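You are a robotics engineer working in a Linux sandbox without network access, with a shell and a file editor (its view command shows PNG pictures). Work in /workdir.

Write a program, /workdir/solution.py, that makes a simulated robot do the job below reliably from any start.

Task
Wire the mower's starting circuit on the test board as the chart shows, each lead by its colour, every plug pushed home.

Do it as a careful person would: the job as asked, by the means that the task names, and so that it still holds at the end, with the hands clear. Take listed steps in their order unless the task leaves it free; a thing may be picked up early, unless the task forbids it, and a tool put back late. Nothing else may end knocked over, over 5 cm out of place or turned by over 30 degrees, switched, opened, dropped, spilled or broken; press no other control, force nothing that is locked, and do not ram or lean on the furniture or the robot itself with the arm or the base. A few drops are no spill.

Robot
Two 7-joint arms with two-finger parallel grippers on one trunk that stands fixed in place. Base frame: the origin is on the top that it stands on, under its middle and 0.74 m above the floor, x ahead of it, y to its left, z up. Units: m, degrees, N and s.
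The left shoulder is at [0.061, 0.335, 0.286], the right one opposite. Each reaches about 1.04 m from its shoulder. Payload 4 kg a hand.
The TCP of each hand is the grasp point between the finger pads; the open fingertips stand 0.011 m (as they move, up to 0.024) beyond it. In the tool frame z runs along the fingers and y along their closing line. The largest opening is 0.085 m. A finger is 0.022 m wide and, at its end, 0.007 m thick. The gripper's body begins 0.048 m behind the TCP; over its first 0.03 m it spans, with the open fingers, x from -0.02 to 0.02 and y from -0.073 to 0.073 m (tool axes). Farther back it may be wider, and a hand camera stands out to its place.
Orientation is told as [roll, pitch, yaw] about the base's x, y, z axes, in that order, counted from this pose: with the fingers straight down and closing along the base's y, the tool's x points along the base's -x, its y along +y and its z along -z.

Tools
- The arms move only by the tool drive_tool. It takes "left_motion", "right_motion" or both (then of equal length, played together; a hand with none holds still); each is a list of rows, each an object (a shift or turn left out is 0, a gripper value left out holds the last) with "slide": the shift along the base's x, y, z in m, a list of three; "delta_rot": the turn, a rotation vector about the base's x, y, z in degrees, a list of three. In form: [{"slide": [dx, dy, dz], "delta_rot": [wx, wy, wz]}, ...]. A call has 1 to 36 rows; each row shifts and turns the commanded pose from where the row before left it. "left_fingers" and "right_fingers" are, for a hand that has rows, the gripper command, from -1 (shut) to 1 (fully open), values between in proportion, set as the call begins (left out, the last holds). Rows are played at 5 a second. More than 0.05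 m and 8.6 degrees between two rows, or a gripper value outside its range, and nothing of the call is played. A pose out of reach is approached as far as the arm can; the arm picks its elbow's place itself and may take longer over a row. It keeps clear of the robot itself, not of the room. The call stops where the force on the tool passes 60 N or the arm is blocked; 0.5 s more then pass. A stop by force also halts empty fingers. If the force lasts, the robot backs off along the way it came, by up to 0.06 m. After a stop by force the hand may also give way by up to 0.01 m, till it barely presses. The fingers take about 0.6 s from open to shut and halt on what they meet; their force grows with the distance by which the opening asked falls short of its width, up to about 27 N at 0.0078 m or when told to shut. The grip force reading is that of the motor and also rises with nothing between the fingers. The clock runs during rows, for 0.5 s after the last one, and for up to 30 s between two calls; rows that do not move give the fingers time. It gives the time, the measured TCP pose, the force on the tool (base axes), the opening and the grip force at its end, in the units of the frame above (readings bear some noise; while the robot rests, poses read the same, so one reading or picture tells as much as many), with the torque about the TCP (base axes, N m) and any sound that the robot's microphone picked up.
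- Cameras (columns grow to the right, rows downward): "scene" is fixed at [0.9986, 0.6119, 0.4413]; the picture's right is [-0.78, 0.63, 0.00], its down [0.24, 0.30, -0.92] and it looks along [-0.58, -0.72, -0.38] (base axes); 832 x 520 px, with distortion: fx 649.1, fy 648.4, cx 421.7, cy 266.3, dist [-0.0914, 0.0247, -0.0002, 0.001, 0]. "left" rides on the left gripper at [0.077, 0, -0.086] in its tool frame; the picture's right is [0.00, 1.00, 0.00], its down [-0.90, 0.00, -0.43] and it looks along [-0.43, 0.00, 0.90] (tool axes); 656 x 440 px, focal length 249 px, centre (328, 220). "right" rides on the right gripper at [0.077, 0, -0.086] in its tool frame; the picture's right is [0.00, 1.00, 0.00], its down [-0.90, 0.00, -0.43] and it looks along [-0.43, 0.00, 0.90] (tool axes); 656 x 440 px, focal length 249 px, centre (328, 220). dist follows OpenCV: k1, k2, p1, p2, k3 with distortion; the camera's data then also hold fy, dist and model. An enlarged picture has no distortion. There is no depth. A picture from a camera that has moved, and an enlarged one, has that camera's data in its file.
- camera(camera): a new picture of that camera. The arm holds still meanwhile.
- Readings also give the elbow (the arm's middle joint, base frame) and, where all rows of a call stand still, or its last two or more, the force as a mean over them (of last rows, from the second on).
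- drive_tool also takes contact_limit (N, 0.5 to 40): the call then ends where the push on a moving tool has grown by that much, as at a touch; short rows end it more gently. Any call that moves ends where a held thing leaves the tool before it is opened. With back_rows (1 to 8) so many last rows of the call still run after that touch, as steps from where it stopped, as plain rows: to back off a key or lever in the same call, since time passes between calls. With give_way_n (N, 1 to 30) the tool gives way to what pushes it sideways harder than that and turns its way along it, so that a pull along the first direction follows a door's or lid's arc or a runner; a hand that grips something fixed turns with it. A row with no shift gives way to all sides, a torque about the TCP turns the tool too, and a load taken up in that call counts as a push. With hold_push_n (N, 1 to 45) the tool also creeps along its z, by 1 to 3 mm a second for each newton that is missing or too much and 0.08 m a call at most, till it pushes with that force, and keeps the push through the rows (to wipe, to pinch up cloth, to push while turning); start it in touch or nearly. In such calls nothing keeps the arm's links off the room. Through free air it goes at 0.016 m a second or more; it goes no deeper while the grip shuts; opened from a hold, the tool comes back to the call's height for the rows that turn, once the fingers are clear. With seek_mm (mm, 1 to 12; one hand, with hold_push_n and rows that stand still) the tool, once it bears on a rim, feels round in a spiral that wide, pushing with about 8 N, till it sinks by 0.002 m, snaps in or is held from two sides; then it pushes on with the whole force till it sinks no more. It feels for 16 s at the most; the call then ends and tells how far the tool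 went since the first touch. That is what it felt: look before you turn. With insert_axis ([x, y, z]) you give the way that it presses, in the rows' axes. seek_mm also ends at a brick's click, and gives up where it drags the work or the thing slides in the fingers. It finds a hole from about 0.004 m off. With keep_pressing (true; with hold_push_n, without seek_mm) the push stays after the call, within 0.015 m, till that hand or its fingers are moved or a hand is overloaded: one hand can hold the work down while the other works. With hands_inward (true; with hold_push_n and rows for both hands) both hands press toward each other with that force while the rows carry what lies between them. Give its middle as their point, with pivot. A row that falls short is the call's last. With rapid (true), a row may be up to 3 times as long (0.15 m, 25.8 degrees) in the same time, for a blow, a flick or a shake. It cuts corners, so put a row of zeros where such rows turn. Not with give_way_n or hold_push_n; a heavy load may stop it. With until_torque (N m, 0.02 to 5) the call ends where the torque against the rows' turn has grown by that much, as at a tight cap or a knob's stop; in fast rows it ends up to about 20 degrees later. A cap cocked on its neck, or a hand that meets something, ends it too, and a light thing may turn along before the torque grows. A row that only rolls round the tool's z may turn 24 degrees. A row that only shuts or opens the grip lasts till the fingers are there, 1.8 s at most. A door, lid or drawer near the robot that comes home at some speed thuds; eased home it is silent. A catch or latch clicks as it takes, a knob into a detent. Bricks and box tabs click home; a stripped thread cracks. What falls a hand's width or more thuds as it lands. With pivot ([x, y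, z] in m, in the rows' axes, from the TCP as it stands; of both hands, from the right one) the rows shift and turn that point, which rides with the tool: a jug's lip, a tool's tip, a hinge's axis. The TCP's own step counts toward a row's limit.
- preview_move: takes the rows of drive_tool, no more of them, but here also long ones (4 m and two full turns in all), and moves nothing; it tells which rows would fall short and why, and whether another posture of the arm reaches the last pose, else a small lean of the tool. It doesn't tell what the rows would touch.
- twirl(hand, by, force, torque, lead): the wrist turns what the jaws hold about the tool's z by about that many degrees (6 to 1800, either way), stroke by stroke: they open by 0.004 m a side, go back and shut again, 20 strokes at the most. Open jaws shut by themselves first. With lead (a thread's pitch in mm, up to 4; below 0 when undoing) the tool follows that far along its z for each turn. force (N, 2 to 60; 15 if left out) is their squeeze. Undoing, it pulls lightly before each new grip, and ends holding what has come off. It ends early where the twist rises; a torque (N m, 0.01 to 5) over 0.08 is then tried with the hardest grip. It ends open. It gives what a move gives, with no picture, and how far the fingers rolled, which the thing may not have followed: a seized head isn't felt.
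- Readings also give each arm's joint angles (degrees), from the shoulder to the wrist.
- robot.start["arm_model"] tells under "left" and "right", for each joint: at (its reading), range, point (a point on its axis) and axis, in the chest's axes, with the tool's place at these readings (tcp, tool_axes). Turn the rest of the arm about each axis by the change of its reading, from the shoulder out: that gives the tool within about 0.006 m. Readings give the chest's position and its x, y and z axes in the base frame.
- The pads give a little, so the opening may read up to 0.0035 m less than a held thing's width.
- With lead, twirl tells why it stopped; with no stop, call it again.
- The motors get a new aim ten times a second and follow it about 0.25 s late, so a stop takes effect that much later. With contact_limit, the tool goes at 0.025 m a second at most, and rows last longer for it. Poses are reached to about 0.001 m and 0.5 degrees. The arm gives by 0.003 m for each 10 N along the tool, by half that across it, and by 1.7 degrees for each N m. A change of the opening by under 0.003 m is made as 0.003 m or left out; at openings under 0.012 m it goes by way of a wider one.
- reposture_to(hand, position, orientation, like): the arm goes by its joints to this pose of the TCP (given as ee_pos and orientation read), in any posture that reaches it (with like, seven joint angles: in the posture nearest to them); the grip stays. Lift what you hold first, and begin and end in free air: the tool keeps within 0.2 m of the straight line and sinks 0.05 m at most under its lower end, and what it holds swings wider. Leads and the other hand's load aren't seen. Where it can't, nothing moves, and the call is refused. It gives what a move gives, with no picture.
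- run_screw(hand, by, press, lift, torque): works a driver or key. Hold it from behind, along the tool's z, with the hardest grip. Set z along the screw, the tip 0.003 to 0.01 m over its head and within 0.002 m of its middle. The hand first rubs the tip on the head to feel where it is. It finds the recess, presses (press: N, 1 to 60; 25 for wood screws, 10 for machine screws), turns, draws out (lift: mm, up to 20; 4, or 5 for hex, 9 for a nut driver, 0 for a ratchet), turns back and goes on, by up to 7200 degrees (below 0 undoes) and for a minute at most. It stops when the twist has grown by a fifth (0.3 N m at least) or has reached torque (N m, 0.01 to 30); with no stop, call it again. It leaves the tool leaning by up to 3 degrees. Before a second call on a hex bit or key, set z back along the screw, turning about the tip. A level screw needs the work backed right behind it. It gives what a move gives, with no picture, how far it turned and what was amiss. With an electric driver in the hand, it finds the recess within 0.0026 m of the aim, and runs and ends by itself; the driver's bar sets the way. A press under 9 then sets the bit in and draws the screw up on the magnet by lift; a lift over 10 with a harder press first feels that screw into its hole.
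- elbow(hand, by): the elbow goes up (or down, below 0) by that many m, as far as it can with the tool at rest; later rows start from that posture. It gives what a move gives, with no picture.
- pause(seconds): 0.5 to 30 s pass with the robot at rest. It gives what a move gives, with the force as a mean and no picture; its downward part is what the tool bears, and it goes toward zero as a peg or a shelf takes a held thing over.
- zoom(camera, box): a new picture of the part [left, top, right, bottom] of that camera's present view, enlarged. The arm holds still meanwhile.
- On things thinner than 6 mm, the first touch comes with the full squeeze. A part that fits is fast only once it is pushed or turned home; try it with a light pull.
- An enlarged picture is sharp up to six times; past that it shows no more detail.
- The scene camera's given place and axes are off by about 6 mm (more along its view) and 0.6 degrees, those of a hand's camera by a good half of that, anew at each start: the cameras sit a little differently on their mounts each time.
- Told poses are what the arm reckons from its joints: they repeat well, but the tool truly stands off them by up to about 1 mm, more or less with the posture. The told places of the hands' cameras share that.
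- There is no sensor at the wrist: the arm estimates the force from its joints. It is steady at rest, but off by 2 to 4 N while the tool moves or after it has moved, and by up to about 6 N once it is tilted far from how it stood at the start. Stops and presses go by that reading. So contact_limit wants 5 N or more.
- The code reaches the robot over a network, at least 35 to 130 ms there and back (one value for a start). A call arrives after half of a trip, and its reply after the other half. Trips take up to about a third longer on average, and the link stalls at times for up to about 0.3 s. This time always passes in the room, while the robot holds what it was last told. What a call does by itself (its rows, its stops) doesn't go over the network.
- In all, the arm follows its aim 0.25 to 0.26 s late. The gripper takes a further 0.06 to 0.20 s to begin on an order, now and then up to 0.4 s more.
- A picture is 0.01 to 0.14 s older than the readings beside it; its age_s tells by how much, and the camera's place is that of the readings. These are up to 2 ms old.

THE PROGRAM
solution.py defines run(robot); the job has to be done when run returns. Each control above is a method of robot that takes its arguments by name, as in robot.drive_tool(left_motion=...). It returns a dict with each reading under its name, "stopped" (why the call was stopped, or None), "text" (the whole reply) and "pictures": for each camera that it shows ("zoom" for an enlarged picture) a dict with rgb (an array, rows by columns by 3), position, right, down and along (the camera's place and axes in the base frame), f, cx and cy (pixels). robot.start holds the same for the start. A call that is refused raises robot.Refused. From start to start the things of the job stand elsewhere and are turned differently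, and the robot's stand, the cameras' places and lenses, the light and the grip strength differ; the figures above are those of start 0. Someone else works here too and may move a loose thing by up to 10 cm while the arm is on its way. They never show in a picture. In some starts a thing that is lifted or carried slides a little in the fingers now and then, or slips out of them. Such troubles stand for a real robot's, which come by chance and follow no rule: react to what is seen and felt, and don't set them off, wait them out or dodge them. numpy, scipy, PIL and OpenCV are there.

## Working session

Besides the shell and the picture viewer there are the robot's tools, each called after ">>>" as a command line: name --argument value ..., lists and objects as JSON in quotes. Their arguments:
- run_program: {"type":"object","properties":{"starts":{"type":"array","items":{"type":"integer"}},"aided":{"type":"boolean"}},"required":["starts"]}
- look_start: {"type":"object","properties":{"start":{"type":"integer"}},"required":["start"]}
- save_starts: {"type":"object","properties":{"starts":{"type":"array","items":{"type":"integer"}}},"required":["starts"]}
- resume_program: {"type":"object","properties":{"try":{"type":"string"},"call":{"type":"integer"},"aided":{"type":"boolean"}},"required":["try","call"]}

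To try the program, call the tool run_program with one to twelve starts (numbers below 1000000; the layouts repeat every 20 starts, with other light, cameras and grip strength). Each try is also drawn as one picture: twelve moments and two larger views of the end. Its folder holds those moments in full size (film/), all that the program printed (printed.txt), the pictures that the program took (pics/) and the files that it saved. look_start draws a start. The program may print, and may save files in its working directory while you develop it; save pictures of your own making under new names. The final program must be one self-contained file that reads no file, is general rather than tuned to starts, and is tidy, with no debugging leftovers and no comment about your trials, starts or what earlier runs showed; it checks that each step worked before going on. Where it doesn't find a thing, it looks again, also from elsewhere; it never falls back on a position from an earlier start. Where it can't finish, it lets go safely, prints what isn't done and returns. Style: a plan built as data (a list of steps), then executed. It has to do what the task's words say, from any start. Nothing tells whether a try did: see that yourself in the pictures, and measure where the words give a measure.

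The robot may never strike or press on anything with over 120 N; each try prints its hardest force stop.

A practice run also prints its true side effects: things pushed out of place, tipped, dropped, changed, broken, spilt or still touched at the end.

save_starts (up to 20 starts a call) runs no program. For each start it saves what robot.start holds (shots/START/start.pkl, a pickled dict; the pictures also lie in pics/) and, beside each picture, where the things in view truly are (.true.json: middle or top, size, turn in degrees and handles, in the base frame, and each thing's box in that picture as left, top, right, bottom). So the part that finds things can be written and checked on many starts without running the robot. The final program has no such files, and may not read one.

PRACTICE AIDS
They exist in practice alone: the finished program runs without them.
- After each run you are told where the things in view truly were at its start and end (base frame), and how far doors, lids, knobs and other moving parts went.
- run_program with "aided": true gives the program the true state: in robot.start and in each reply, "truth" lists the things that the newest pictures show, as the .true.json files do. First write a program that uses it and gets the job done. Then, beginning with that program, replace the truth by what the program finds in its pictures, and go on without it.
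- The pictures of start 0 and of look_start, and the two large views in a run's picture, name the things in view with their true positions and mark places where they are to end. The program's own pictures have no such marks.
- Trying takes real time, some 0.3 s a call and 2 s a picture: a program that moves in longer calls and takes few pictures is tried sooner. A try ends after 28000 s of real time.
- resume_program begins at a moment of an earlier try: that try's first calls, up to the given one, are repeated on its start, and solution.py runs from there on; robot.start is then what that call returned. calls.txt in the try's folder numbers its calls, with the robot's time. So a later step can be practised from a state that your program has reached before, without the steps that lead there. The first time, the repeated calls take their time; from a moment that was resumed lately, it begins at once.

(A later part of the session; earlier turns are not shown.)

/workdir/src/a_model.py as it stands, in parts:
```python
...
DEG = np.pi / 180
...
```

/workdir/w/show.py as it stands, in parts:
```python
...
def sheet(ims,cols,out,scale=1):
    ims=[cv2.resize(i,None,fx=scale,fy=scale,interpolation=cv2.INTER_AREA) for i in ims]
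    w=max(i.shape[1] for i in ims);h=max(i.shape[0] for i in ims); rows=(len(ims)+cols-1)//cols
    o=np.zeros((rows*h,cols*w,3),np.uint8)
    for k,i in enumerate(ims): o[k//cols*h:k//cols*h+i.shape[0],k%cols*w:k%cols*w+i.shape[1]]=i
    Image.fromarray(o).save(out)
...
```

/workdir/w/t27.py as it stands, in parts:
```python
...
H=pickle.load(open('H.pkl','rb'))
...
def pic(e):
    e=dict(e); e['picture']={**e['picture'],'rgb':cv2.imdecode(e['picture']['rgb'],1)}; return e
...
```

```bash
cd /workdir; cat src/z_dev.py w/dev.py w/t26.py w/t27.py w/t28.py; cat build.py
```

```text
# ======== development hooks ========
import pickle, os, time as _time, traceback
np.set_printoptions(precision=4, suppress=True, linewidth=250, legacy="1.25")
DEV = {"calls": 0, "log": [], "time": 0.0, "tag": "", "truth": {}, "found": []}


def _fmt(x):
    if isinstance(x, (float, np.floating)):
        return f"{x:.4g}"
    return str(x)


def note(*a):
    with open("notes.txt", "a") as f:
        f.write(f"[{DEV['calls']} t{DEV['time']:.0f}] " + " ".join(_fmt(x) for x in a) + "\n")


_call = Rig.call


def _logged(self, name, **arguments):
    DEV["calls"] += 1
    try:
        reply = _call(self, name, **arguments)
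    except Trouble as e:
        note("REFUSED", name, str(e)[:300])
        raise
    DEV["time"] = reply.get("time", DEV["time"])
    hand = arguments.get("hand") or arguments.get("camera") or ("left" if "left_motion" in arguments else "right")
    if reply.get("pictures"):
        DEV["truth"] = reply.get("truth") or []
        import inspect
        tag = "/".join(f.function for f in inspect.stack()[1:4] if f.function not in ("picture", "<listcomp>"))
        pic = list(reply["pictures"].values())[0]
        entry = dict(call=DEV["calls"], tag=tag, hand=hand, picture=pic, truth=reply.get("truth"), board=self.room.board,
                     mount=self.mounts.get(hand), pose=self.pose(hand) if hand != "scene" else None,
                     opening=self.opening(hand) if hand != "scene" else None, extra=DEV["tag"])
        entry["picture"] = {**pic, "rgb": cv2.imencode(".png", np.asarray(pic["rgb"]))[1]}
        with open("log.pkl", "ab") as f:
            pickle.dump(entry, f)
    else:
        with open("moves.txt", "a") as f:
            like = np.round(np.array(arguments["like"]) - reply[hand + "_joint angles"]) if "like" in arguments else ""
            extra = {k: v for k, v in reply.items() if not k.startswith(("left_", "right_", "chest")) and k not in ("text", "pictures", "truth", "time", "stopped")}
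            f.write(f"{DEV['calls']} t{DEV['time']} {name[:5]} {hand} {reply.get(hand+'_ee_pos')} {reply.get(hand+'_orientation')} F{reply.get(hand+'_ft_force')} op {reply.get(hand+'_opening')} {reply.get(hand+'_finger_force')} q{reply.get(hand+'_joint angles')} {like} {reply['stopped'] or ''} {extra or ''}\n")
    return reply


Rig.call = _logged


def checkpoint(job, name):
    robot, job.rig.robot = job.rig.robot, None
    stations, job.stations = job.stations, []
    with open(f"state_{DEV['calls']}.pkl", "wb") as f:
        pickle.dump((name, _plain(job)), f)
    job.rig.robot, job.stations = robot, stations


def _plain(job):
    rig = dict(job.rig.__dict__)
    rig["told"] = {k: v for k, v in rig["told"].items() if k != "pictures"}
    rig["arms"] = {h: a.__dict__ for h, a in rig["arms"].items()}
    rig["room"] = rig["room"].__dict__
    d = {**{k: v for k, v in job.__dict__.items() if k not in ("rig", "room")}, "rig": rig}
    d["table"] = job.table and {**job.table.__dict__, "points": None}
    d["sightings"] = {c: [tuple(p) for p in v] for c, v in job.sightings.items()}
    return d


def revive(path, robot=None):
    name, d = pickle.load(open(path, "rb"))
    def make(cls, fields):
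        o = cls.__new__(cls); o.__dict__.update(fields); return o
    rig = make(Rig, d["rig"])
    rig.arms = {h: make(Arm, a) for h, a in rig.arms.items()}
    rig.room, rig.robot = make(Room, rig.room), robot
    if d.get("table"):
        table = Table(d["table"]["board"]); table.__dict__.update({k: v for k, v in d["table"].items() if v is not None}); d["table"] = table
    d["sightings"] = {c: [Plug(*p) for p in v] for c, v in (d.get("sightings") or {}).items()} if isinstance(d.get("sightings"), dict) else {}
    return name, make(Job, {**d, "rig": rig, "room": rig.room})


def run(robot):
    first = 0
    if "arm_model" in robot.start:
        job = Job(robot)
    else:
        path = open("/workdir/resume.txt").read().strip()
        first, job = revive(path, robot)
        DEV["calls"] = int(path.split("_")[-1][:-4])
    for i, (what, step, *arguments) in enumerate(PLAN):
        if i < first:
            continue
        DEV["step"] = i
        checkpoint(job, i)
        t = _time.time()
        note("==", what)
        try:
            step(job, *arguments)
        except Trouble as e:
            print("TROUBLE in", what, e); note("TROUBLE", e)
        except Exception:
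            print(traceback.format_exc()[-900:]); note(traceback.format_exc())
            break
        note("took", round(_time.time() - t), "s real")
    checkpoint(job, len(PLAN))
    print("plugged", len(job.room.plugged), "proud", job.proud, "failures", list(job.failures.values()))


def dev_checkpoint(job):
    checkpoint(job, DEV["step"])


def true_plugs(truth, colour):
    out = []
    for t in truth or []:
        if t["name"] == colour + " plug":
            tilt = t.get("tilt", 0) * DEG
            out.append((np.array(t["centre"]), heading(np.array((t["yaw"] - 90) * DEG)) * np.sin(tilt) + UP * np.cos(tilt), t))
    return out


def dev_compare(grasp, what, plug):
    T = true_plugs(DEV["truth"], grasp.colour)
    centre = plug.middle + 0.004 * plug.axis
    extra = ""
    if T:
        c, u, t = min(T, key=lambda t: np.linalg.norm(t[0] - centre))
        y = grasp.rig.pose(grasp.hand)[1][:, 1]
        frame = np.c_[plug.axis, y, np.cross(plug.axis, y)]
        extra = f"err(along,y,w) {np.round((centre - c) @ frame * 1000, 1)} tilt {np.degrees(np.arccos(abs(plug.axis[2]))):.1f} true tilt {t.get('tilt')} yaw {t['yaw']} z {c[2]}"
    note("  ", what, round(float(plug.score), 2), extra)


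def dev_found(job, colour, plug, spotted, fitted):
    T = true_plugs(DEV["truth"], colour)
    err = min([np.linalg.norm(t[0] - fitted.middle - 0.004 * fitted.axis) for t in T], default=1)
    note("   found", colour, "TRUE" if err < 0.01 else "FALSE", round(float(plug.score), 2), round(float(spotted.score), 2), round(float(fitted.score), 2),
         np.round(relative(job.room.board, fitted.middle), 3).tolist(), round(float(bearing(fitted.axis)) / DEG), round(1000 * err, 1))


def dev_height(job, name, colour):
    home = job.room.socket(name) + UP * 0.011
    T = [t[0] - home for t in true_plugs(DEV["truth"], colour)]
    return np.round(1000 * min(T, key=np.linalg.norm)) if T else None


def dev_seated(job, grasp, socket):
    if socket and DEV["truth"]:
        job.rig.picture(grasp.hand)
        note("SEATED", socket, dev_height(job, socket, grasp.colour))


def dev_inspect(job, view, name, colour, home, plug):
    note("inspect", name, round(float(plug.score), 2), np.round(1000 * (plug.middle - home.middle), 1), "socket", round(float(find_socket(view, job.room.socket(name))[1]), 2),
         "true", dev_height(job, name, colour))


def dev_state(s):
    return np.r_[np.round(s[:3], 3), np.round(s[3:] / DEG)].tolist()
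import sys,glob,pickle,time,os; sys.path.insert(0,'/workdir/w')
exec(''.join(open(f).read() for f in sorted(glob.glob('/workdir/src/*.py'))))
def note(*a): print(*[_fmt(x) for x in a])
from show import sheet
def load(d,tag=None):
    out=[]
    with open(d+'/log.pkl','rb') as f:
        while True:
            try: e=pickle.load(f)
            except EOFError: break
            if tag and tag not in e['tag']: continue
            e['picture']['rgb']=cv2.imdecode(e['picture']['rgb'],1); out.append(e)
    return out
def viewof(e,mount=None):
    v=View(e['picture'],(e['mount'] if e['mount'] is not None else np.zeros(6)) if mount is None else mount)
    if e['pose'] is not None:
        b=hand_balls(e['opening']); b[:,:3]=carried(*e['pose'],b[:,:3]); v.cover_with(b)
    return v
def lab(e,im=None):
    im=e['picture']['rgb'].copy() if im is None else im
    cv2.putText(im,f"{e['call']} {e['hand'][0]} {e['tag'][:34]}",(5,20),0,.7,(0,255,0),2); return im
def draw(im,v,m,u,col=(0,255,0),r=20):
    for p in PlugImage(v,'red',Plug(0,m,u)).edges(m[None],u[None])[0][0]: cv2.circle(im,(int((p[0]-.5)*16),int((p[1]-.5)*16)),r,col,-1,cv2.LINE_AA,4)
if __name__=='__main__':
    # dev.py run cols scale [tag | call numbers]
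    L=load(sys.argv[1]); a=sys.argv[4:]
    if a and a[0].isdigit(): L=[e for e in L if str(e['call']) in a]
    elif a: L=[e for e in L if any(x in e['tag'] for x in a)]
    sheet([lab(e) for e in L],int(sys.argv[2]),'/workdir/w/a.png',float(sys.argv[3]))
# in-hand dataset
from dev import *
import re
H=[]
for d in sorted(glob.glob('/workdir/runs/017*')):
    N=open(d+'/notes.txt').read().splitlines(); col=None; colat={}
    for l in N:
        m=re.search(r'== wire the (\w+)',l)
        if m: col=m.group(1)
        if ' prior ' in l: colat[int(l[1:].split()[0])]=col
    for e in load(d,'measure'):
        if e['call'] not in colat: continue
        col=colat[e['call']]; pos,R=e['pose']
        T=true_plugs(e['truth'],col)
        if not T: continue
        c,u,t=min(T,key=lambda t:np.linalg.norm(t[0]-pos))
        e['colour']=col; e['run']=d[-3:]; e['t']=t; e['c']=c; e['truth']=None
        e['picture']['rgb']=cv2.imencode('.png',e['picture']['rgb'])[1]
        H.append(e)
pickle.dump(H,open('H.pkl','wb')); print(len(H))
from dev import *
H=pickle.load(open('H.pkl','rb'))
def true_of(e):
    pos,R=e['pose']; c=e['c']; tilt=e['t']['tilt']*DEG
    # axis lies in the tool's x-z plane; its angle to the vertical is known
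    a=np.linspace(-np.pi,np.pi,7201); U=np.c_[np.cos(a),0*a,np.sin(a)]@R.T
    ok=np.abs(np.arccos(np.clip(np.abs(U[:,2]),0,1))-min(tilt,np.pi-tilt))
    return U,ok,c
def pic(e):
    e=dict(e); e['picture']={**e['picture'],'rgb':cv2.imdecode(e['picture']['rgb'],1)}; return e
if __name__=='__main__':
    ims=[]
    for run,call in [('201',94),('201',102),('210',688),('210',696),('210',660)]:
        e=pic([e for e in H if e['run']==run and e['call']==call][0]); ims.append(lab(e))
    e=pic([e for e in H if e['run']=='206'][0]); ims.append(lab(e))
    sheet(ims,3,'a.png',0.7)
from t27 import *
rows=[]
for a,b in zip(H,H[1:]):
    if a['run']==b['run'] and a['tag'].startswith('measure/take') and b['tag'].startswith('measure/insert') and b['call']-a['call']<12:
        la,lb=[(e['c']-e['pose'][0])@e['pose'][1] for e in (a,b)]
        # the lean at lift from the tool's tilt, the plug being level; upright later
        def leans(e):
            U,ok,c=true_of(e); a=np.linspace(-np.pi,np.pi,7201); i=[k for k in range(1,7200) if ok[k]<=ok[k-1] and ok[k]<=ok[k+1] and ok[k]<0.06]
            return a[i]
        A,B=leans(a),leans(b)
        A=A[np.sin(A)>0]; B=B[np.sin(B)>0]
        d=min([abs(x-y) for x in A for y in B],default=9)
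        rows.append((a['run'],b['call'],np.round((lb-la)*1000,1),round(d/DEG,1),a['t']['tilt'],b['t']['tilt']))
print(len(rows))
sh=np.array([np.linalg.norm(r[2]) for r in rows]); print(np.percentile(sh,[50,75,90,95,100]).round(1), np.percentile([r[3] for r in rows],[50,75,90,95,100]))
for r in rows:
    if np.linalg.norm(r[2])>2 or r[3]>4: print(*r)
import glob,sys
files=sorted(glob.glob('/workdir/src/[a-y]*.py'))
if len(sys.argv)>1 and sys.argv[1]=='dev': files.append('/workdir/src/z_dev.py')
open('/workdir/solution.py','w').write(''.join(open(f).read() for f in files))
compile(open('/workdir/solution.py').read(),'s','exec')
```

```bash
cd /workdir/w; cat > t29.py <<'E'
from t27 import *
from collections import Counter
print(Counter(e['tag'] for e in H))
e=H[3]; print(e['t'], e['pose'], e['opening'])
E
python3 t29.py; cd ..; grep -h -A3 " prior " runs/017_start217/notes.txt | head -70
```

```text
Counter({'measure': 458})
{'name': 'red plug', 'centre': [0.501, -0.513, 0.047], 'size': [0.012, 0.012, 0.05], 'yaw': 104.0, 'tilt': 90, 'foot_top_z': [0.04, 0.053]} (array([ 0.4833, -0.5173,  0.0674]), array([[-0.8337, -0.2478,  0.4935],
       [-0.2141,  0.9688,  0.1249],
       [-0.509 , -0.0015, -0.8607]])) 0.012
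[103 t204]    prior 0.75 err(along,y,w) [ 0.8 -1.  -1.6] tilt 88.2 true tilt 90 yaw 81.0 z 0.046
[103 t204]    kept 0.64 err(along,y,w) [ 1.7  0.1 -1.3] tilt 89.5 true tilt 90 yaw 81.0 z 0.046
[103 t204]    slid 0.64 err(along,y,w) [ 2.   0.1 -0.8] tilt 87.2 true tilt 90 yaw 81.0 z 0.046
[111 t215]    prior 0.64 err(along,y,w) [ 0.2  0.2 -1.9] tilt 1.6 true tilt 1 yaw 43.0 z 0.124
[111 t215]    kept 0.7 err(along,y,w) [-0.1  0.3 -1.9] tilt 0.1 true tilt 1 yaw 43.0 z 0.124
[111 t215]    slid 0.7 err(along,y,w) [-0.2  0.3 -1.8] tilt 0.2 true tilt 1 yaw 43.0 z 0.124
[113 t216] socket 0.57 [-0.501   1.4258  0.7849]
--
[158 t301]    prior 0.68 err(along,y,w) [ 1.7  0.1 -1.4] tilt 89.9 true tilt 90 yaw 127.0 z 0.044
[158 t301]    kept 0.68 err(along,y,w) [ 1.2  0.  -2. ] tilt 89.8 true tilt 90 yaw 127.0 z 0.044
[158 t301]    slid 0.68 err(along,y,w) [ 1.7  0.  -2.8] tilt 88.7 true tilt 90 yaw 127.0 z 0.044
[173 t320]    found yellow TRUE 0.88 0.91 0.7 [0.163, 0.201, 0.006] 40 0.7
--
[188 t349]    prior 0.7 err(along,y,w) [-0.1 -0.2 -0.3] tilt 89.2 true tilt 90 yaw 136.0 z 0.046
[188 t349]    kept 0.62 err(along,y,w) [ 0.4  0.4 -0.4] tilt 90.0 true tilt 90 yaw 136.0 z 0.046
[188 t349]    slid 0.66 err(along,y,w) [ 1.8  0.4 -1.7] tilt 89.3 true tilt 90 yaw 136.0 z 0.046
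[196 t360]    prior 0.62 err(along,y,w) [-0.8  0.3 -0.8] tilt 0.9 true tilt 1 yaw 135.0 z 0.103
[196 t360]    kept 0.65 err(along,y,w) [-1.   0.9 -1.2] tilt 2.5 true tilt 1 yaw 135.0 z 0.103
[196 t360]    slid 0.65 err(along,y,w) [-0.5  0.9 -1.6] tilt 2.7 true tilt 1 yaw 135.0 z 0.103
[198 t361] socket 0.63 [-1.1552  0.2704  0.5314]
--
[242 t437]    prior 0.72 err(along,y,w) [-0.8  0.4  1.1] tilt 88.9 true tilt 90 yaw 119.0 z 0.046
[242 t437]    kept 0.67 err(along,y,w) [-0.8  1.4  0.8] tilt 88.4 true tilt 90 yaw 119.0 z 0.046
[242 t437]    slid 0.68 err(along,y,w) [ 4.8  1.6 -1.5] tilt 88.2 true tilt 90 yaw 119.0 z 0.046
[250 t449]    prior 0.67 err(along,y,w) [-1.4  1.5 -0.7] tilt 1.4 true tilt 0 yaw 100.0 z 0.148
[250 t449]    kept 0.64 err(along,y,w) [-1.8  1.3 -0.6] tilt 2.6 true tilt 0 yaw 100.0 z 0.148
[250 t449]    slid 0.64 err(along,y,w) [-2.8  1.3 -0.3] tilt 2.8 true tilt 0 yaw 100.0 z 0.148
[252 t450] socket 0.71 [-1.2887  1.1756  0.2955]
--
[284 t509]    prior 0.68 err(along,y,w) [-0.6  0.9  0.5] tilt 79.3 true tilt 79 yaw -145.0 z 0.049
[284 t509]    kept 0.61 err(along,y,w) [-0.5  1.3  0.9] tilt 80.2 true tilt 79 yaw -145.0 z 0.049
[284 t509]    slid 0.62 err(along,y,w) [1.9 1.4 0. ] tilt 80.0 true tilt 79 yaw -145.0 z 0.049
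[292 t521]    prior 0.61 err(along,y,w) [-1.3  1.2 -1.2] tilt 1.0 true tilt 1 yaw -134.0 z 0.122
[292 t521]    kept 0.65 err(along,y,w) [-1.6  1.7 -1.2] tilt 2.3 true tilt 1 yaw -134.0 z 0.122
[292 t521]    slid 0.66 err(along,y,w) [ 0.3  1.7 -2.1] tilt 2.6 true tilt 1 yaw -134.0 z 0.122
[294 t522] socket 0.65 [-0.7844  2.0894  0.2628]
--
[326 t581]    prior 0.67 err(along,y,w) [-0.   0.1  0.4] tilt 88.4 true tilt 90 yaw 103.0 z 0.046
[326 t581]    kept 0.51 err(along,y,w) [ 0.  -0.1  0.2] tilt 89.2 true tilt 90 yaw 103.0 z 0.046
[326 t581]    slid 0.52 err(along,y,w) [ 1.8 -0.4 -1.3] tilt 88.7 true tilt 90 yaw 103.0 z 0.046
[334 t592]    prior 0.51 err(along,y,w) [-1.4 -0.5 -0.5] tilt 0.8 true tilt 2 yaw 134.0 z 0.123
[334 t592]    kept 0.58 err(along,y,w) [-0.6 -0.1 -0.8] tilt 3.0 true tilt 2 yaw 134.0 z 0.123
[334 t592]    slid 0.59 err(along,y,w) [ 0.6 -0.1 -1.8] tilt 3.5 true tilt 2 yaw 134.0 z 0.123
[336 t593] socket 0.74 [ 0.3614 -0.3987  0.0203]
--
[369 t657]    prior 0.67 err(along,y,w) [ 0.4 -0.5 -0.3] tilt 87.4 true tilt 89 yaw 130.0 z 0.046
[369 t657]    kept 0.59 err(along,y,w) [ 0.3 -0.8 -0.8] tilt 88.2 true tilt 89 yaw 130.0 z 0.046
[369 t657]    slid 0.6 err(along,y,w) [ 1.2 -0.8 -2. ] tilt 89.8 true tilt 89 yaw 130.0 z 0.046
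[384 t683]    found blue TRUE 0.78 0.89 0.64 [-0.098, 0.318, 0.006] 94 0.9
--
[395 t700]    prior 0.62 err(along,y,w) [ 0.7 -0.1 -2.2] tilt 88.5 true tilt 90 yaw -176.0 z 0.045
[395 t700]    kept 0.65 err(along,y,w) [ 0.8 -0.  -2.2] tilt 88.4 true tilt 90 yaw -176.0 z 0.045
[395 t700]    slid 0.65 err(along,y,w) [ 1.  -0.  -2.5] tilt 87.9 true tilt 90 yaw -176.0 z 0.045
[410 t723]    found blue TRUE 0.75 0.9 0.65 [-0.097, 0.314, 0.006] 92 0.6
--
[421 t740]    prior 0.64 err(along,y,w) [-0.1  0.3 -2.4] tilt 89.0 true tilt 90 yaw -178.0 z 0.046
[421 t740]    kept 0.64 err(along,y,w) [ 1.2  0.5 -2.5] tilt 89.9 true tilt 90 yaw -178.0 z 0.046
[421 t740]    slid 0.65 err(along,y,w) [ 3.   0.6 -5.2] tilt 86.5 true tilt 90 yaw -178.0 z 0.046
[436 t763]    found blue TRUE 0.78 0.89 0.65 [-0.104, 0.315, 0.006] 94 1.3
--
[447 t781]    prior 0.65 err(along,y,w) [-0.1 -0.2 -1. ] tilt 89.5 true tilt 90 yaw -176.0 z 0.046
[447 t781]    kept 0.63 err(along,y,w) [ 0.4 -0.1 -1.3] tilt 89.8 true tilt 90 yaw -176.0 z 0.046
[447 t781]    slid 0.64 err(along,y,w) [ 1.2 -0.1 -2.4] tilt 88.4 true tilt 90 yaw -176.0 z 0.046
[462 t803]    found blue TRUE 0.76 0.88 0.65 [-0.106, 0.314, 0.006] 96 0.6
--
[473 t821]    prior 0.65 err(along,y,w) [-0.4  0.5 -1.4] tilt 89.6 true tilt 90 yaw -174.0 z 0.046
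[473 t821]    kept 0.64 err(along,y,w) [ 0.1  0.4 -1.9] tilt 89.2 true tilt 90 yaw -174.0 z 0.046
[473 t821]    slid 0.64 err(along,y,w) [ 0.6  0.4 -2.7] tilt 88.0 true tilt 90 yaw -174.0 z 0.046
[488 t843]    found blue TRUE 0.79 0.86 0.64 [-0.106, 0.313, 0.006] 96 1.1
--
```

```bash
cd /workdir/w; cat > t28.py <<'E'
from t27 import *
rows=[]
def axis_in_tool(e):
    pos,R=e['pose']; tilt=e['t']['tilt']*DEG
    a=np.linspace(-np.pi,np.pi,7201); U=np.c_[np.cos(a),0*a,np.sin(a)]@R.T
    return a,U
for a,b in zip(H,H[1:]):
    if a['run']==b['run'] and a['t']['tilt']>60 and a['t']['tilt']<120 and (b['t']['tilt']<45 or b['t']['tilt']>135) and b['call']-a['call']<14:
        la,lb=[(e['c']-e['pose'][0])@e['pose'][1] for e in (a,b)]
        Ra,Rb=a['pose'][1],b['pose'][1]
        lean=np.degrees(np.arcsin(-Rb[2,2])); roll=0 if Rb[2,0]<0 else 180
        rows.append((a['run'],b['call'],a['colour'],round(lean),roll,np.round(la*1000,1),np.round((lb-la)*1000,1),a['t']['tilt'],b['t']['tilt']))
print(len(rows))
sh=np.array([np.linalg.norm(r[6]) for r in rows]); print(np.percentile(sh,[25,50,75,90,95,100]).round(1), np.percentile([r[8] for r in rows],[50,75,90,95,100]))
for r in rows:
    if np.linalg.norm(r[6])>2.2 or r[8]>4: print(*r)
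from collections import Counter
print(Counter((r[3]//4*4,r[4]) for r in rows))
E
python3 t28.py
```

```text
138
[0.7 1.  1.4 1.8 2.2 3.1] [ 1.5  2.   4.   6.  10. ]
201 640 red 41 0 [-2.1  0.2 27. ] [ 0.4 -0.5  0. ] 77 6
201 1262 black 30 180 [-5.9 -0.1 26.8] [-0.8 -0.1  0. ] 89 10
204 431 red 48 0 [-3.9  0.3 27.7] [ 0.8  0.2 -0.1] 88 7
206 205 yellow 23 180 [ 8.1 -0.4 20.9] [0.8 0.4 0.7] 73 6
206 640 red 30 180 [-4.2  0.  27.7] [-0.7  0.4 -0.4] 72 5
207 876 black 37 180 [-2.7  0.  29.5] [ 1.3 -0.5 -0.4] 90 8
208 642 red 37 180 [-1.2 -0.3 27. ] [-0.5  0.2 -0.4] 72 6
208 727 red 23 180 [-5.3  0.2 25. ] [-0.7 -0.2 -0.3] 71 8
208 1086 blue 23 180 [-4.   0.2 25.9] [-1.4  0.7  0.5] 72 6
208 1292 blue 37 180 [-2.2  0.4 27.5] [-0.  -0.  -0.3] 73 5
209 473 yellow 30 180 [-4.7  0.8 27.6] [-0.8 -0.6  0.2] 104 5
210 320 blue 41 0 [ 1.8 -0.8 29.8] [ 0.1 -0.7  1.2] 90 5
214 635 red 30 180 [-6.2 -0.7 26.7] [0.9 2.  0.5] 86 4
214 751 red 23 180 [-2.8 -2.  23.9] [0.3 2.5 0.1] 91 1
214 798 red 41 0 [ 0.1  0.9 26.5] [-1.  -2.5 -0.2] 91 1
214 1151 blue 48 0 [-0.6  1.1 28.3] [-1.1 -2.1 -0.2] 92 2
214 1407 black 30 180 [-5.1  0.6 27.8] [-0.3  1.4  0.5] 90 8
214 1716 black 48 0 [-0.7  2.2 28.3] [-0.1 -3.  -0.6] 92 1
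217 292 red 30 180 [-4.  -0.9 27.8] [-1.7  0.1 -1.4] 79 1
Counter({(28, 180): 49, (20, 180): 30, (12, 180): 23, (36, 180): 16, (40, 0): 15, (48, 0): 5})
```

```bash
cd /workdir; for d in runs/017*; do echo == $d; grep -h "TROUBLE" $d/notes.txt | sed 's/^\[\([0-9]*\) t[0-9]*\] TROUBLE/\1/' | cut -c1-70 | head -8; done
```

```text
== runs/017_start201
112 its plug in solenoid COIL is gone
152 its plug isn't where it was seen
195 its plug isn't where it was seen
317 no loose plug of it was found
354 no loose plug of it was found
403 no loose plug of it was found
448 no loose plug of it was found
485 no loose plug of it was found
== runs/017_start204
154 its plug in switch START is gone
180 no way was found to handle its plug
186 no way was found to handle its plug
309 its plug in solenoid COIL is gone
332 no way was found to handle its plug
337 no way was found to handle its plug
362 it took too many attempts
490 its plug in motor + is gone
== runs/017_start205
140 its plug in solenoid COIL is proud
760 it took too many attempts
807 its plug in battery - is gone
918 no loose plug of it was found
939 no loose plug of it was found
1008 its plug in battery - is gone
1094 its plug in battery - is proud
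1130 no loose plug of it was found
== runs/017_start206
129 its plug in solenoid COIL is gone
217 its plug in solenoid COIL is gone
274 no way was found to handle its plug
321 no way was found to handle its plug
366 no way was found to handle its plug
415 no way was found to handle its plug
429 no way was found to handle its plug
454 its plug isn't where it was seen
== runs/017_start207
385 its plug in solenoid OUT is proud
447 its plug in solenoid OUT is proud
517 the left arm didn't get there (stopped (left hand): the held thing
570 no way was found to handle its plug
574 no way was found to handle its plug
644 its plug isn't where it was seen
712 its plug in solenoid OUT is gone
712 it took too many attempts
== runs/017_start208
113 its plug in solenoid COIL is proud
189 its plug in switch START is gone
273 no way was found to handle its plug
290 no way was found to handle its plug
298 its plug slipped out of the fingers
360 no loose plug of it was found
369 no way was found to handle its plug
376 no way was found to handle its plug
== runs/017_start209
130 its plug in solenoid COIL is gone
140 something is in the way to its plug
392 no loose plug of it was found
411 no loose plug of it was found
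490 its plug in switch START is proud
556 the fingers shut to 0.0000 m, which isn't a plug alone
595 it took too many attempts
674 its plug in solenoid IN is proud
== runs/017_start210
95 the right arm didn't get there (stopped (right hand): the held thin
442 its plug slipped out of the fingers
640 reposture_to was refused: it found no way there; nothing moved
640 it took too many attempts
744 its plug in battery - is gone
750 something is in the way to its plug
846 its plug in battery - is gone
1021 no loose plug of it was found
== runs/017_start212
179 the hole of solenoid COIL wasn't found
204 the fingers shut to 0.0000 m, which isn't a plug alone
340 its plug in battery + is proud
612 its plug in motor + is gone
720 no loose plug of it was found
732 no way was found to handle its plug
834 its plug in solenoid OUT is proud
957 its plug in solenoid OUT is gone
== runs/017_start214
112 its plug in solenoid COIL is gone
227 its plug isn't where it was seen
299 its plug in solenoid COIL is gone
359 its plug isn't where it was seen
400 no loose plug of it was found
437 no loose plug of it was found
476 no way was found to handle its plug
499 its plug isn't where it was seen
== runs/017_start215
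122 its plug in solenoid COIL is gone
161 its plug isn't where it was seen
247 its plug in solenoid COIL is proud
281 no way was found to handle its plug
445 reposture_to was refused: it found no way there; nothing moved
489 its plug in switch START is proud
489 it took too many attempts
576 its plug in battery + is proud
== runs/017_start217
641 it took too many attempts
```

```bash
cd /workdir/w; cat > t29.py <<'E'
from t27 import *
def grip(e):
    R=e['pose'][1]; return round(np.degrees(np.arcsin(-R[2,2]))), 0 if R[2,0]<0 else 180
U=[e for e in H if e['t']['tilt']<45 or e['t']['tilt']>135]
ims=[]
for want in [(15,180),(23,180),(30,180),(37,180),(41,0),(48,0)]:
    S=[e for e in U if grip(e)[1]==want[1] and abs(grip(e)[0]-want[0])<=2]
    print(want,len(S))
    for e in S[1:len(S):max(1,len(S)//2)][:2]:
        e=pic(e); im=e['picture']['rgb'].copy(); cv2.putText(im,f"{e['run']} {e['call']} {grip(e)}",(5,20),0,.7,(0,255,0),2); ims.append(im)
sheet(ims,4,'a.png',0.72)
E
python3 t29.py
```

```text
(15, 180) 37
(23, 180) 45
(30, 180) 65
(37, 180) 25
(41, 0) 24
(48, 0) 9
```

View /workdir/w/a.png

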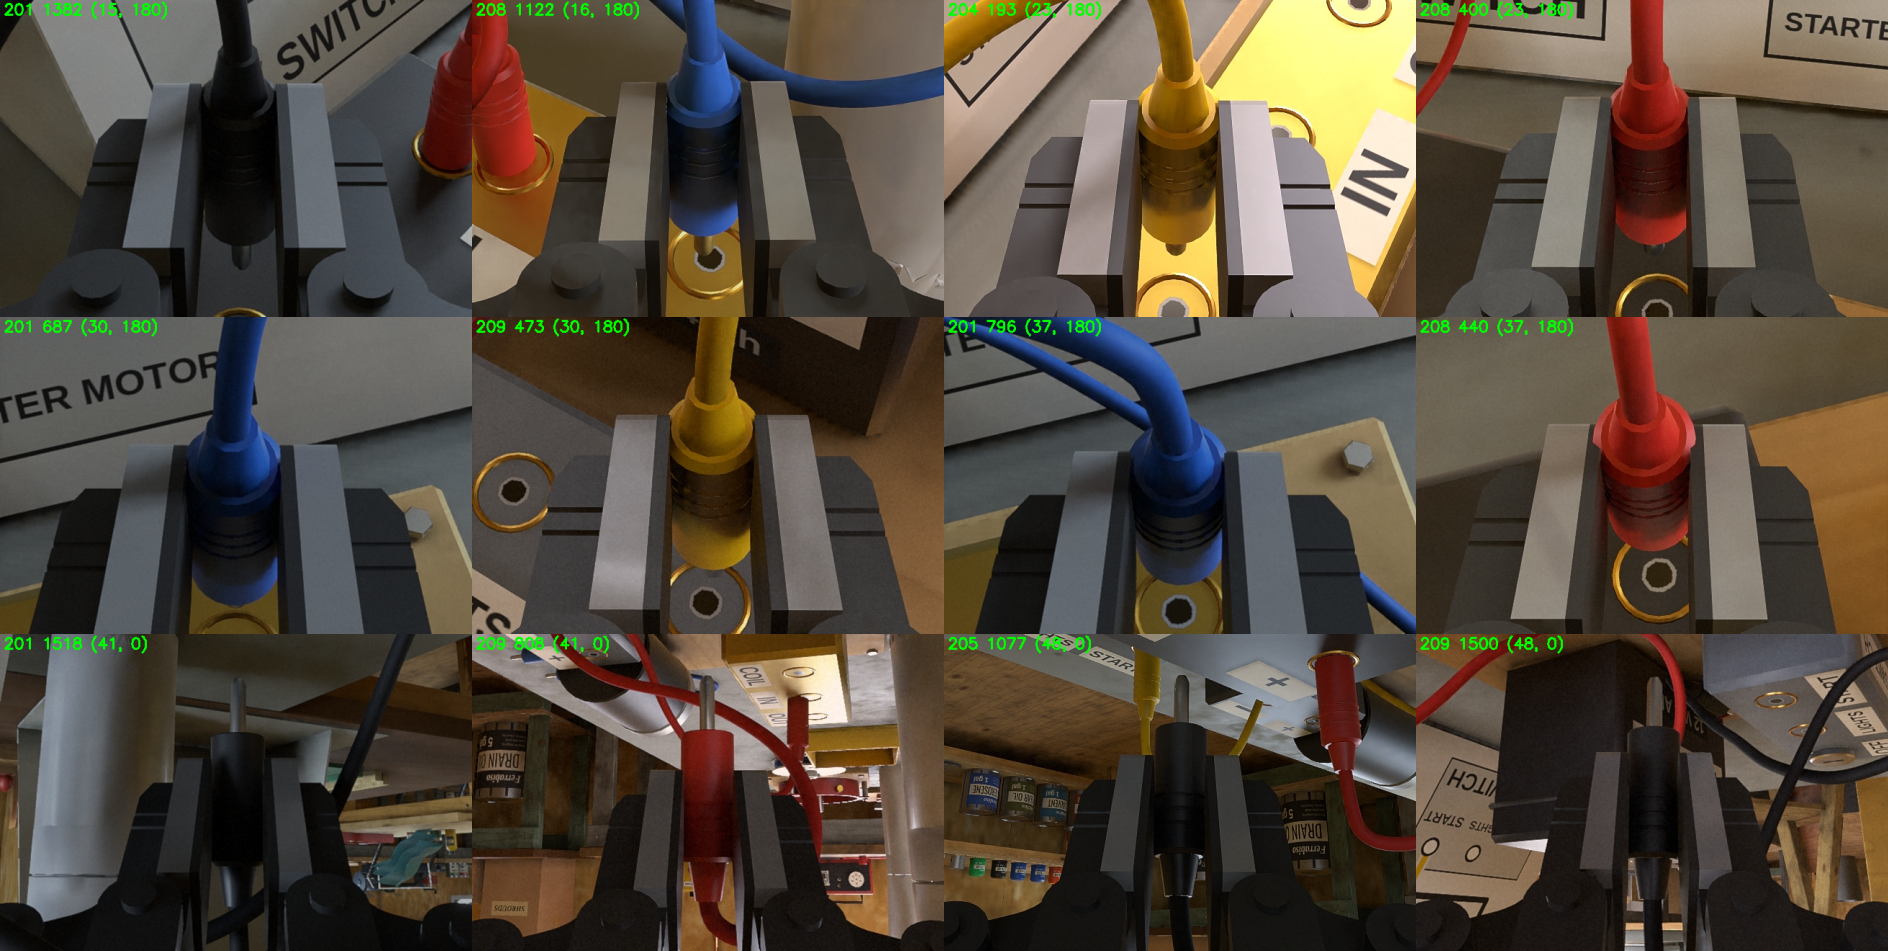

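```bash
cd /workdir/w; cat > t29.py <<'E'
from t27 import *
ims=[]
for run,call in [('209',868),('208',440),('201',1382),('204',193),('201',1262),('207',876)]:
    e=pic([e for e in H if e['run']==run and e['call']==call][0]); im=e['picture']['rgb'].astype(np.float32)
    im=(255*(im/im.max())**0.55).astype(np.uint8)[:,178:478]; im=cv2.resize(im,None,fx=2,fy=2,interpolation=cv2.INTER_CUBIC); ims.append(im)
    print(e['picture']['f'],e['picture']['cx'],e['picture']['cy'])
sheet(ims,3,'a.png',1.0)
E
python3 t29.py
```

```text
Traceback (most recent call last):
  File "/workdir/w/t29.py", line 4, in <module>
    e=pic([e for e in H if e['run']==run and e['call']==call][0]); im=e['picture']['rgb'].astype(np.float32)
          ~~~~~~~~~~~~~~~~~~~~~~~~~~~~~~~~~~~~~~~~~~~~~~~~~~~^^^
IndexError: list index out of range
```

View /workdir/w/a.png

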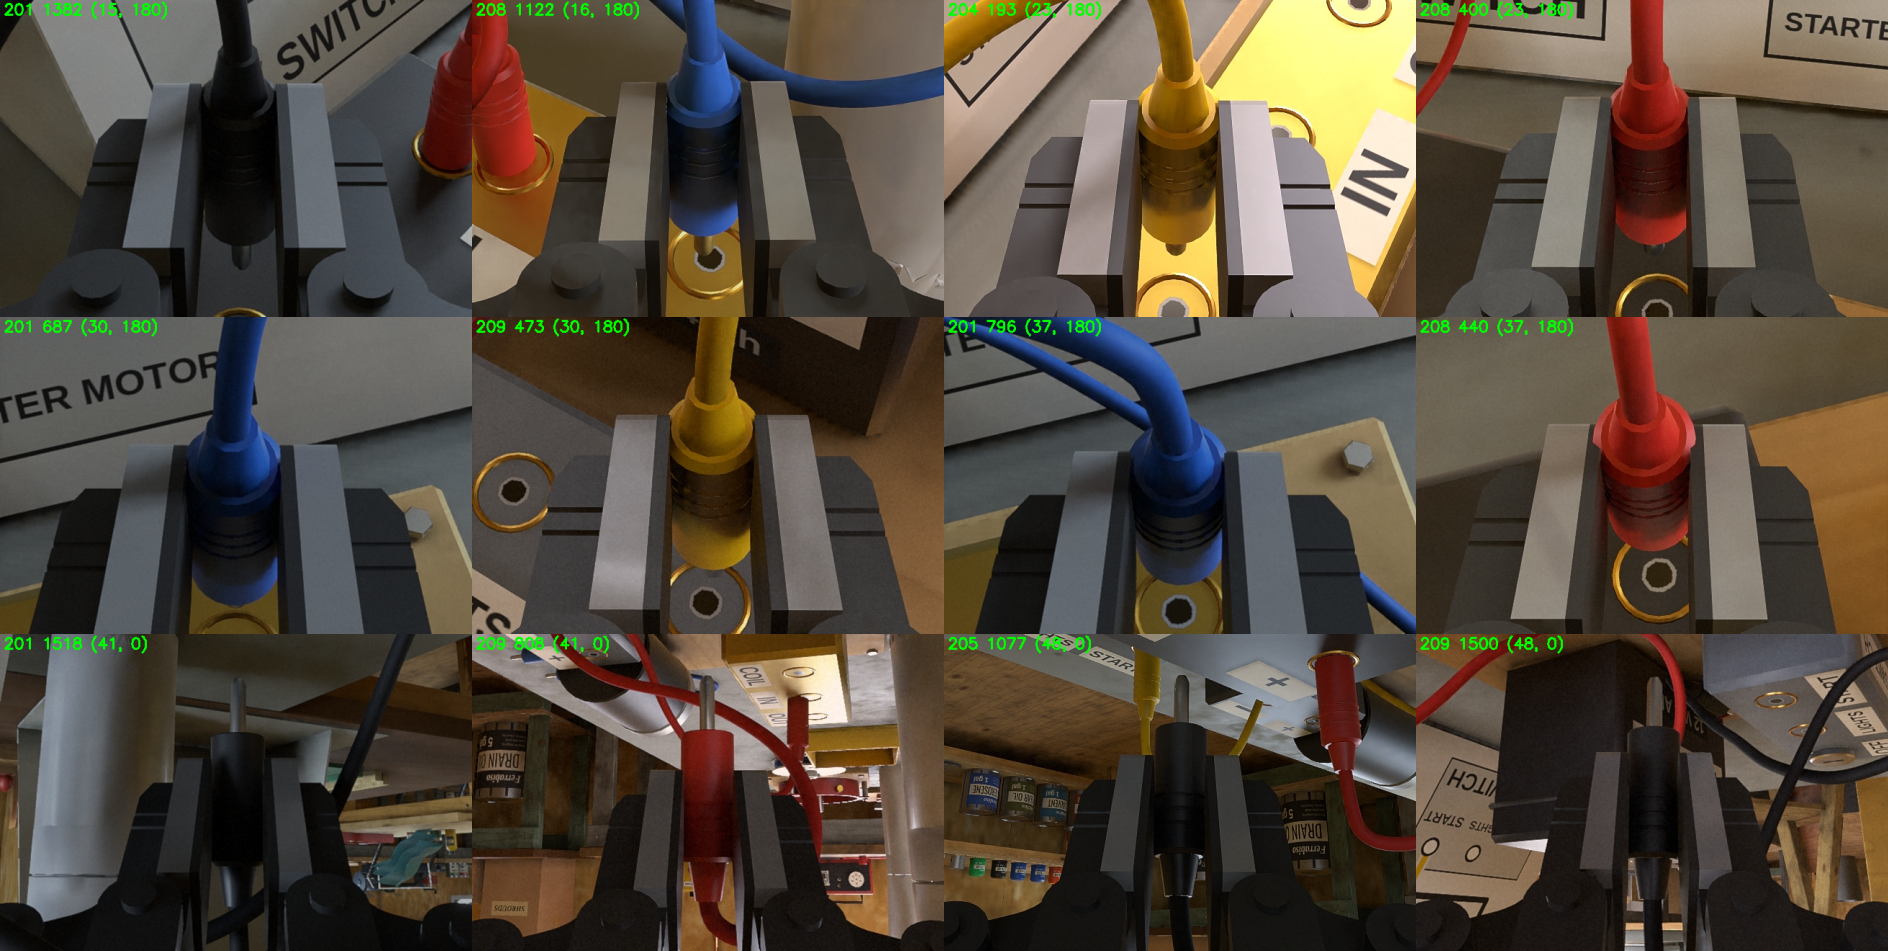

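```bash
cd /workdir/w; sed -i "s/('209',868)/('209',808)/" t29.py; python3 t29.py
```

```text
842.6 312.4 95.5
1493.1 347.5 -10.8
1212.2 348.0 10.2
1249.5 343.3 11.6
1493.1 299.5 -3.0
1493.1 332.5 53.4
```

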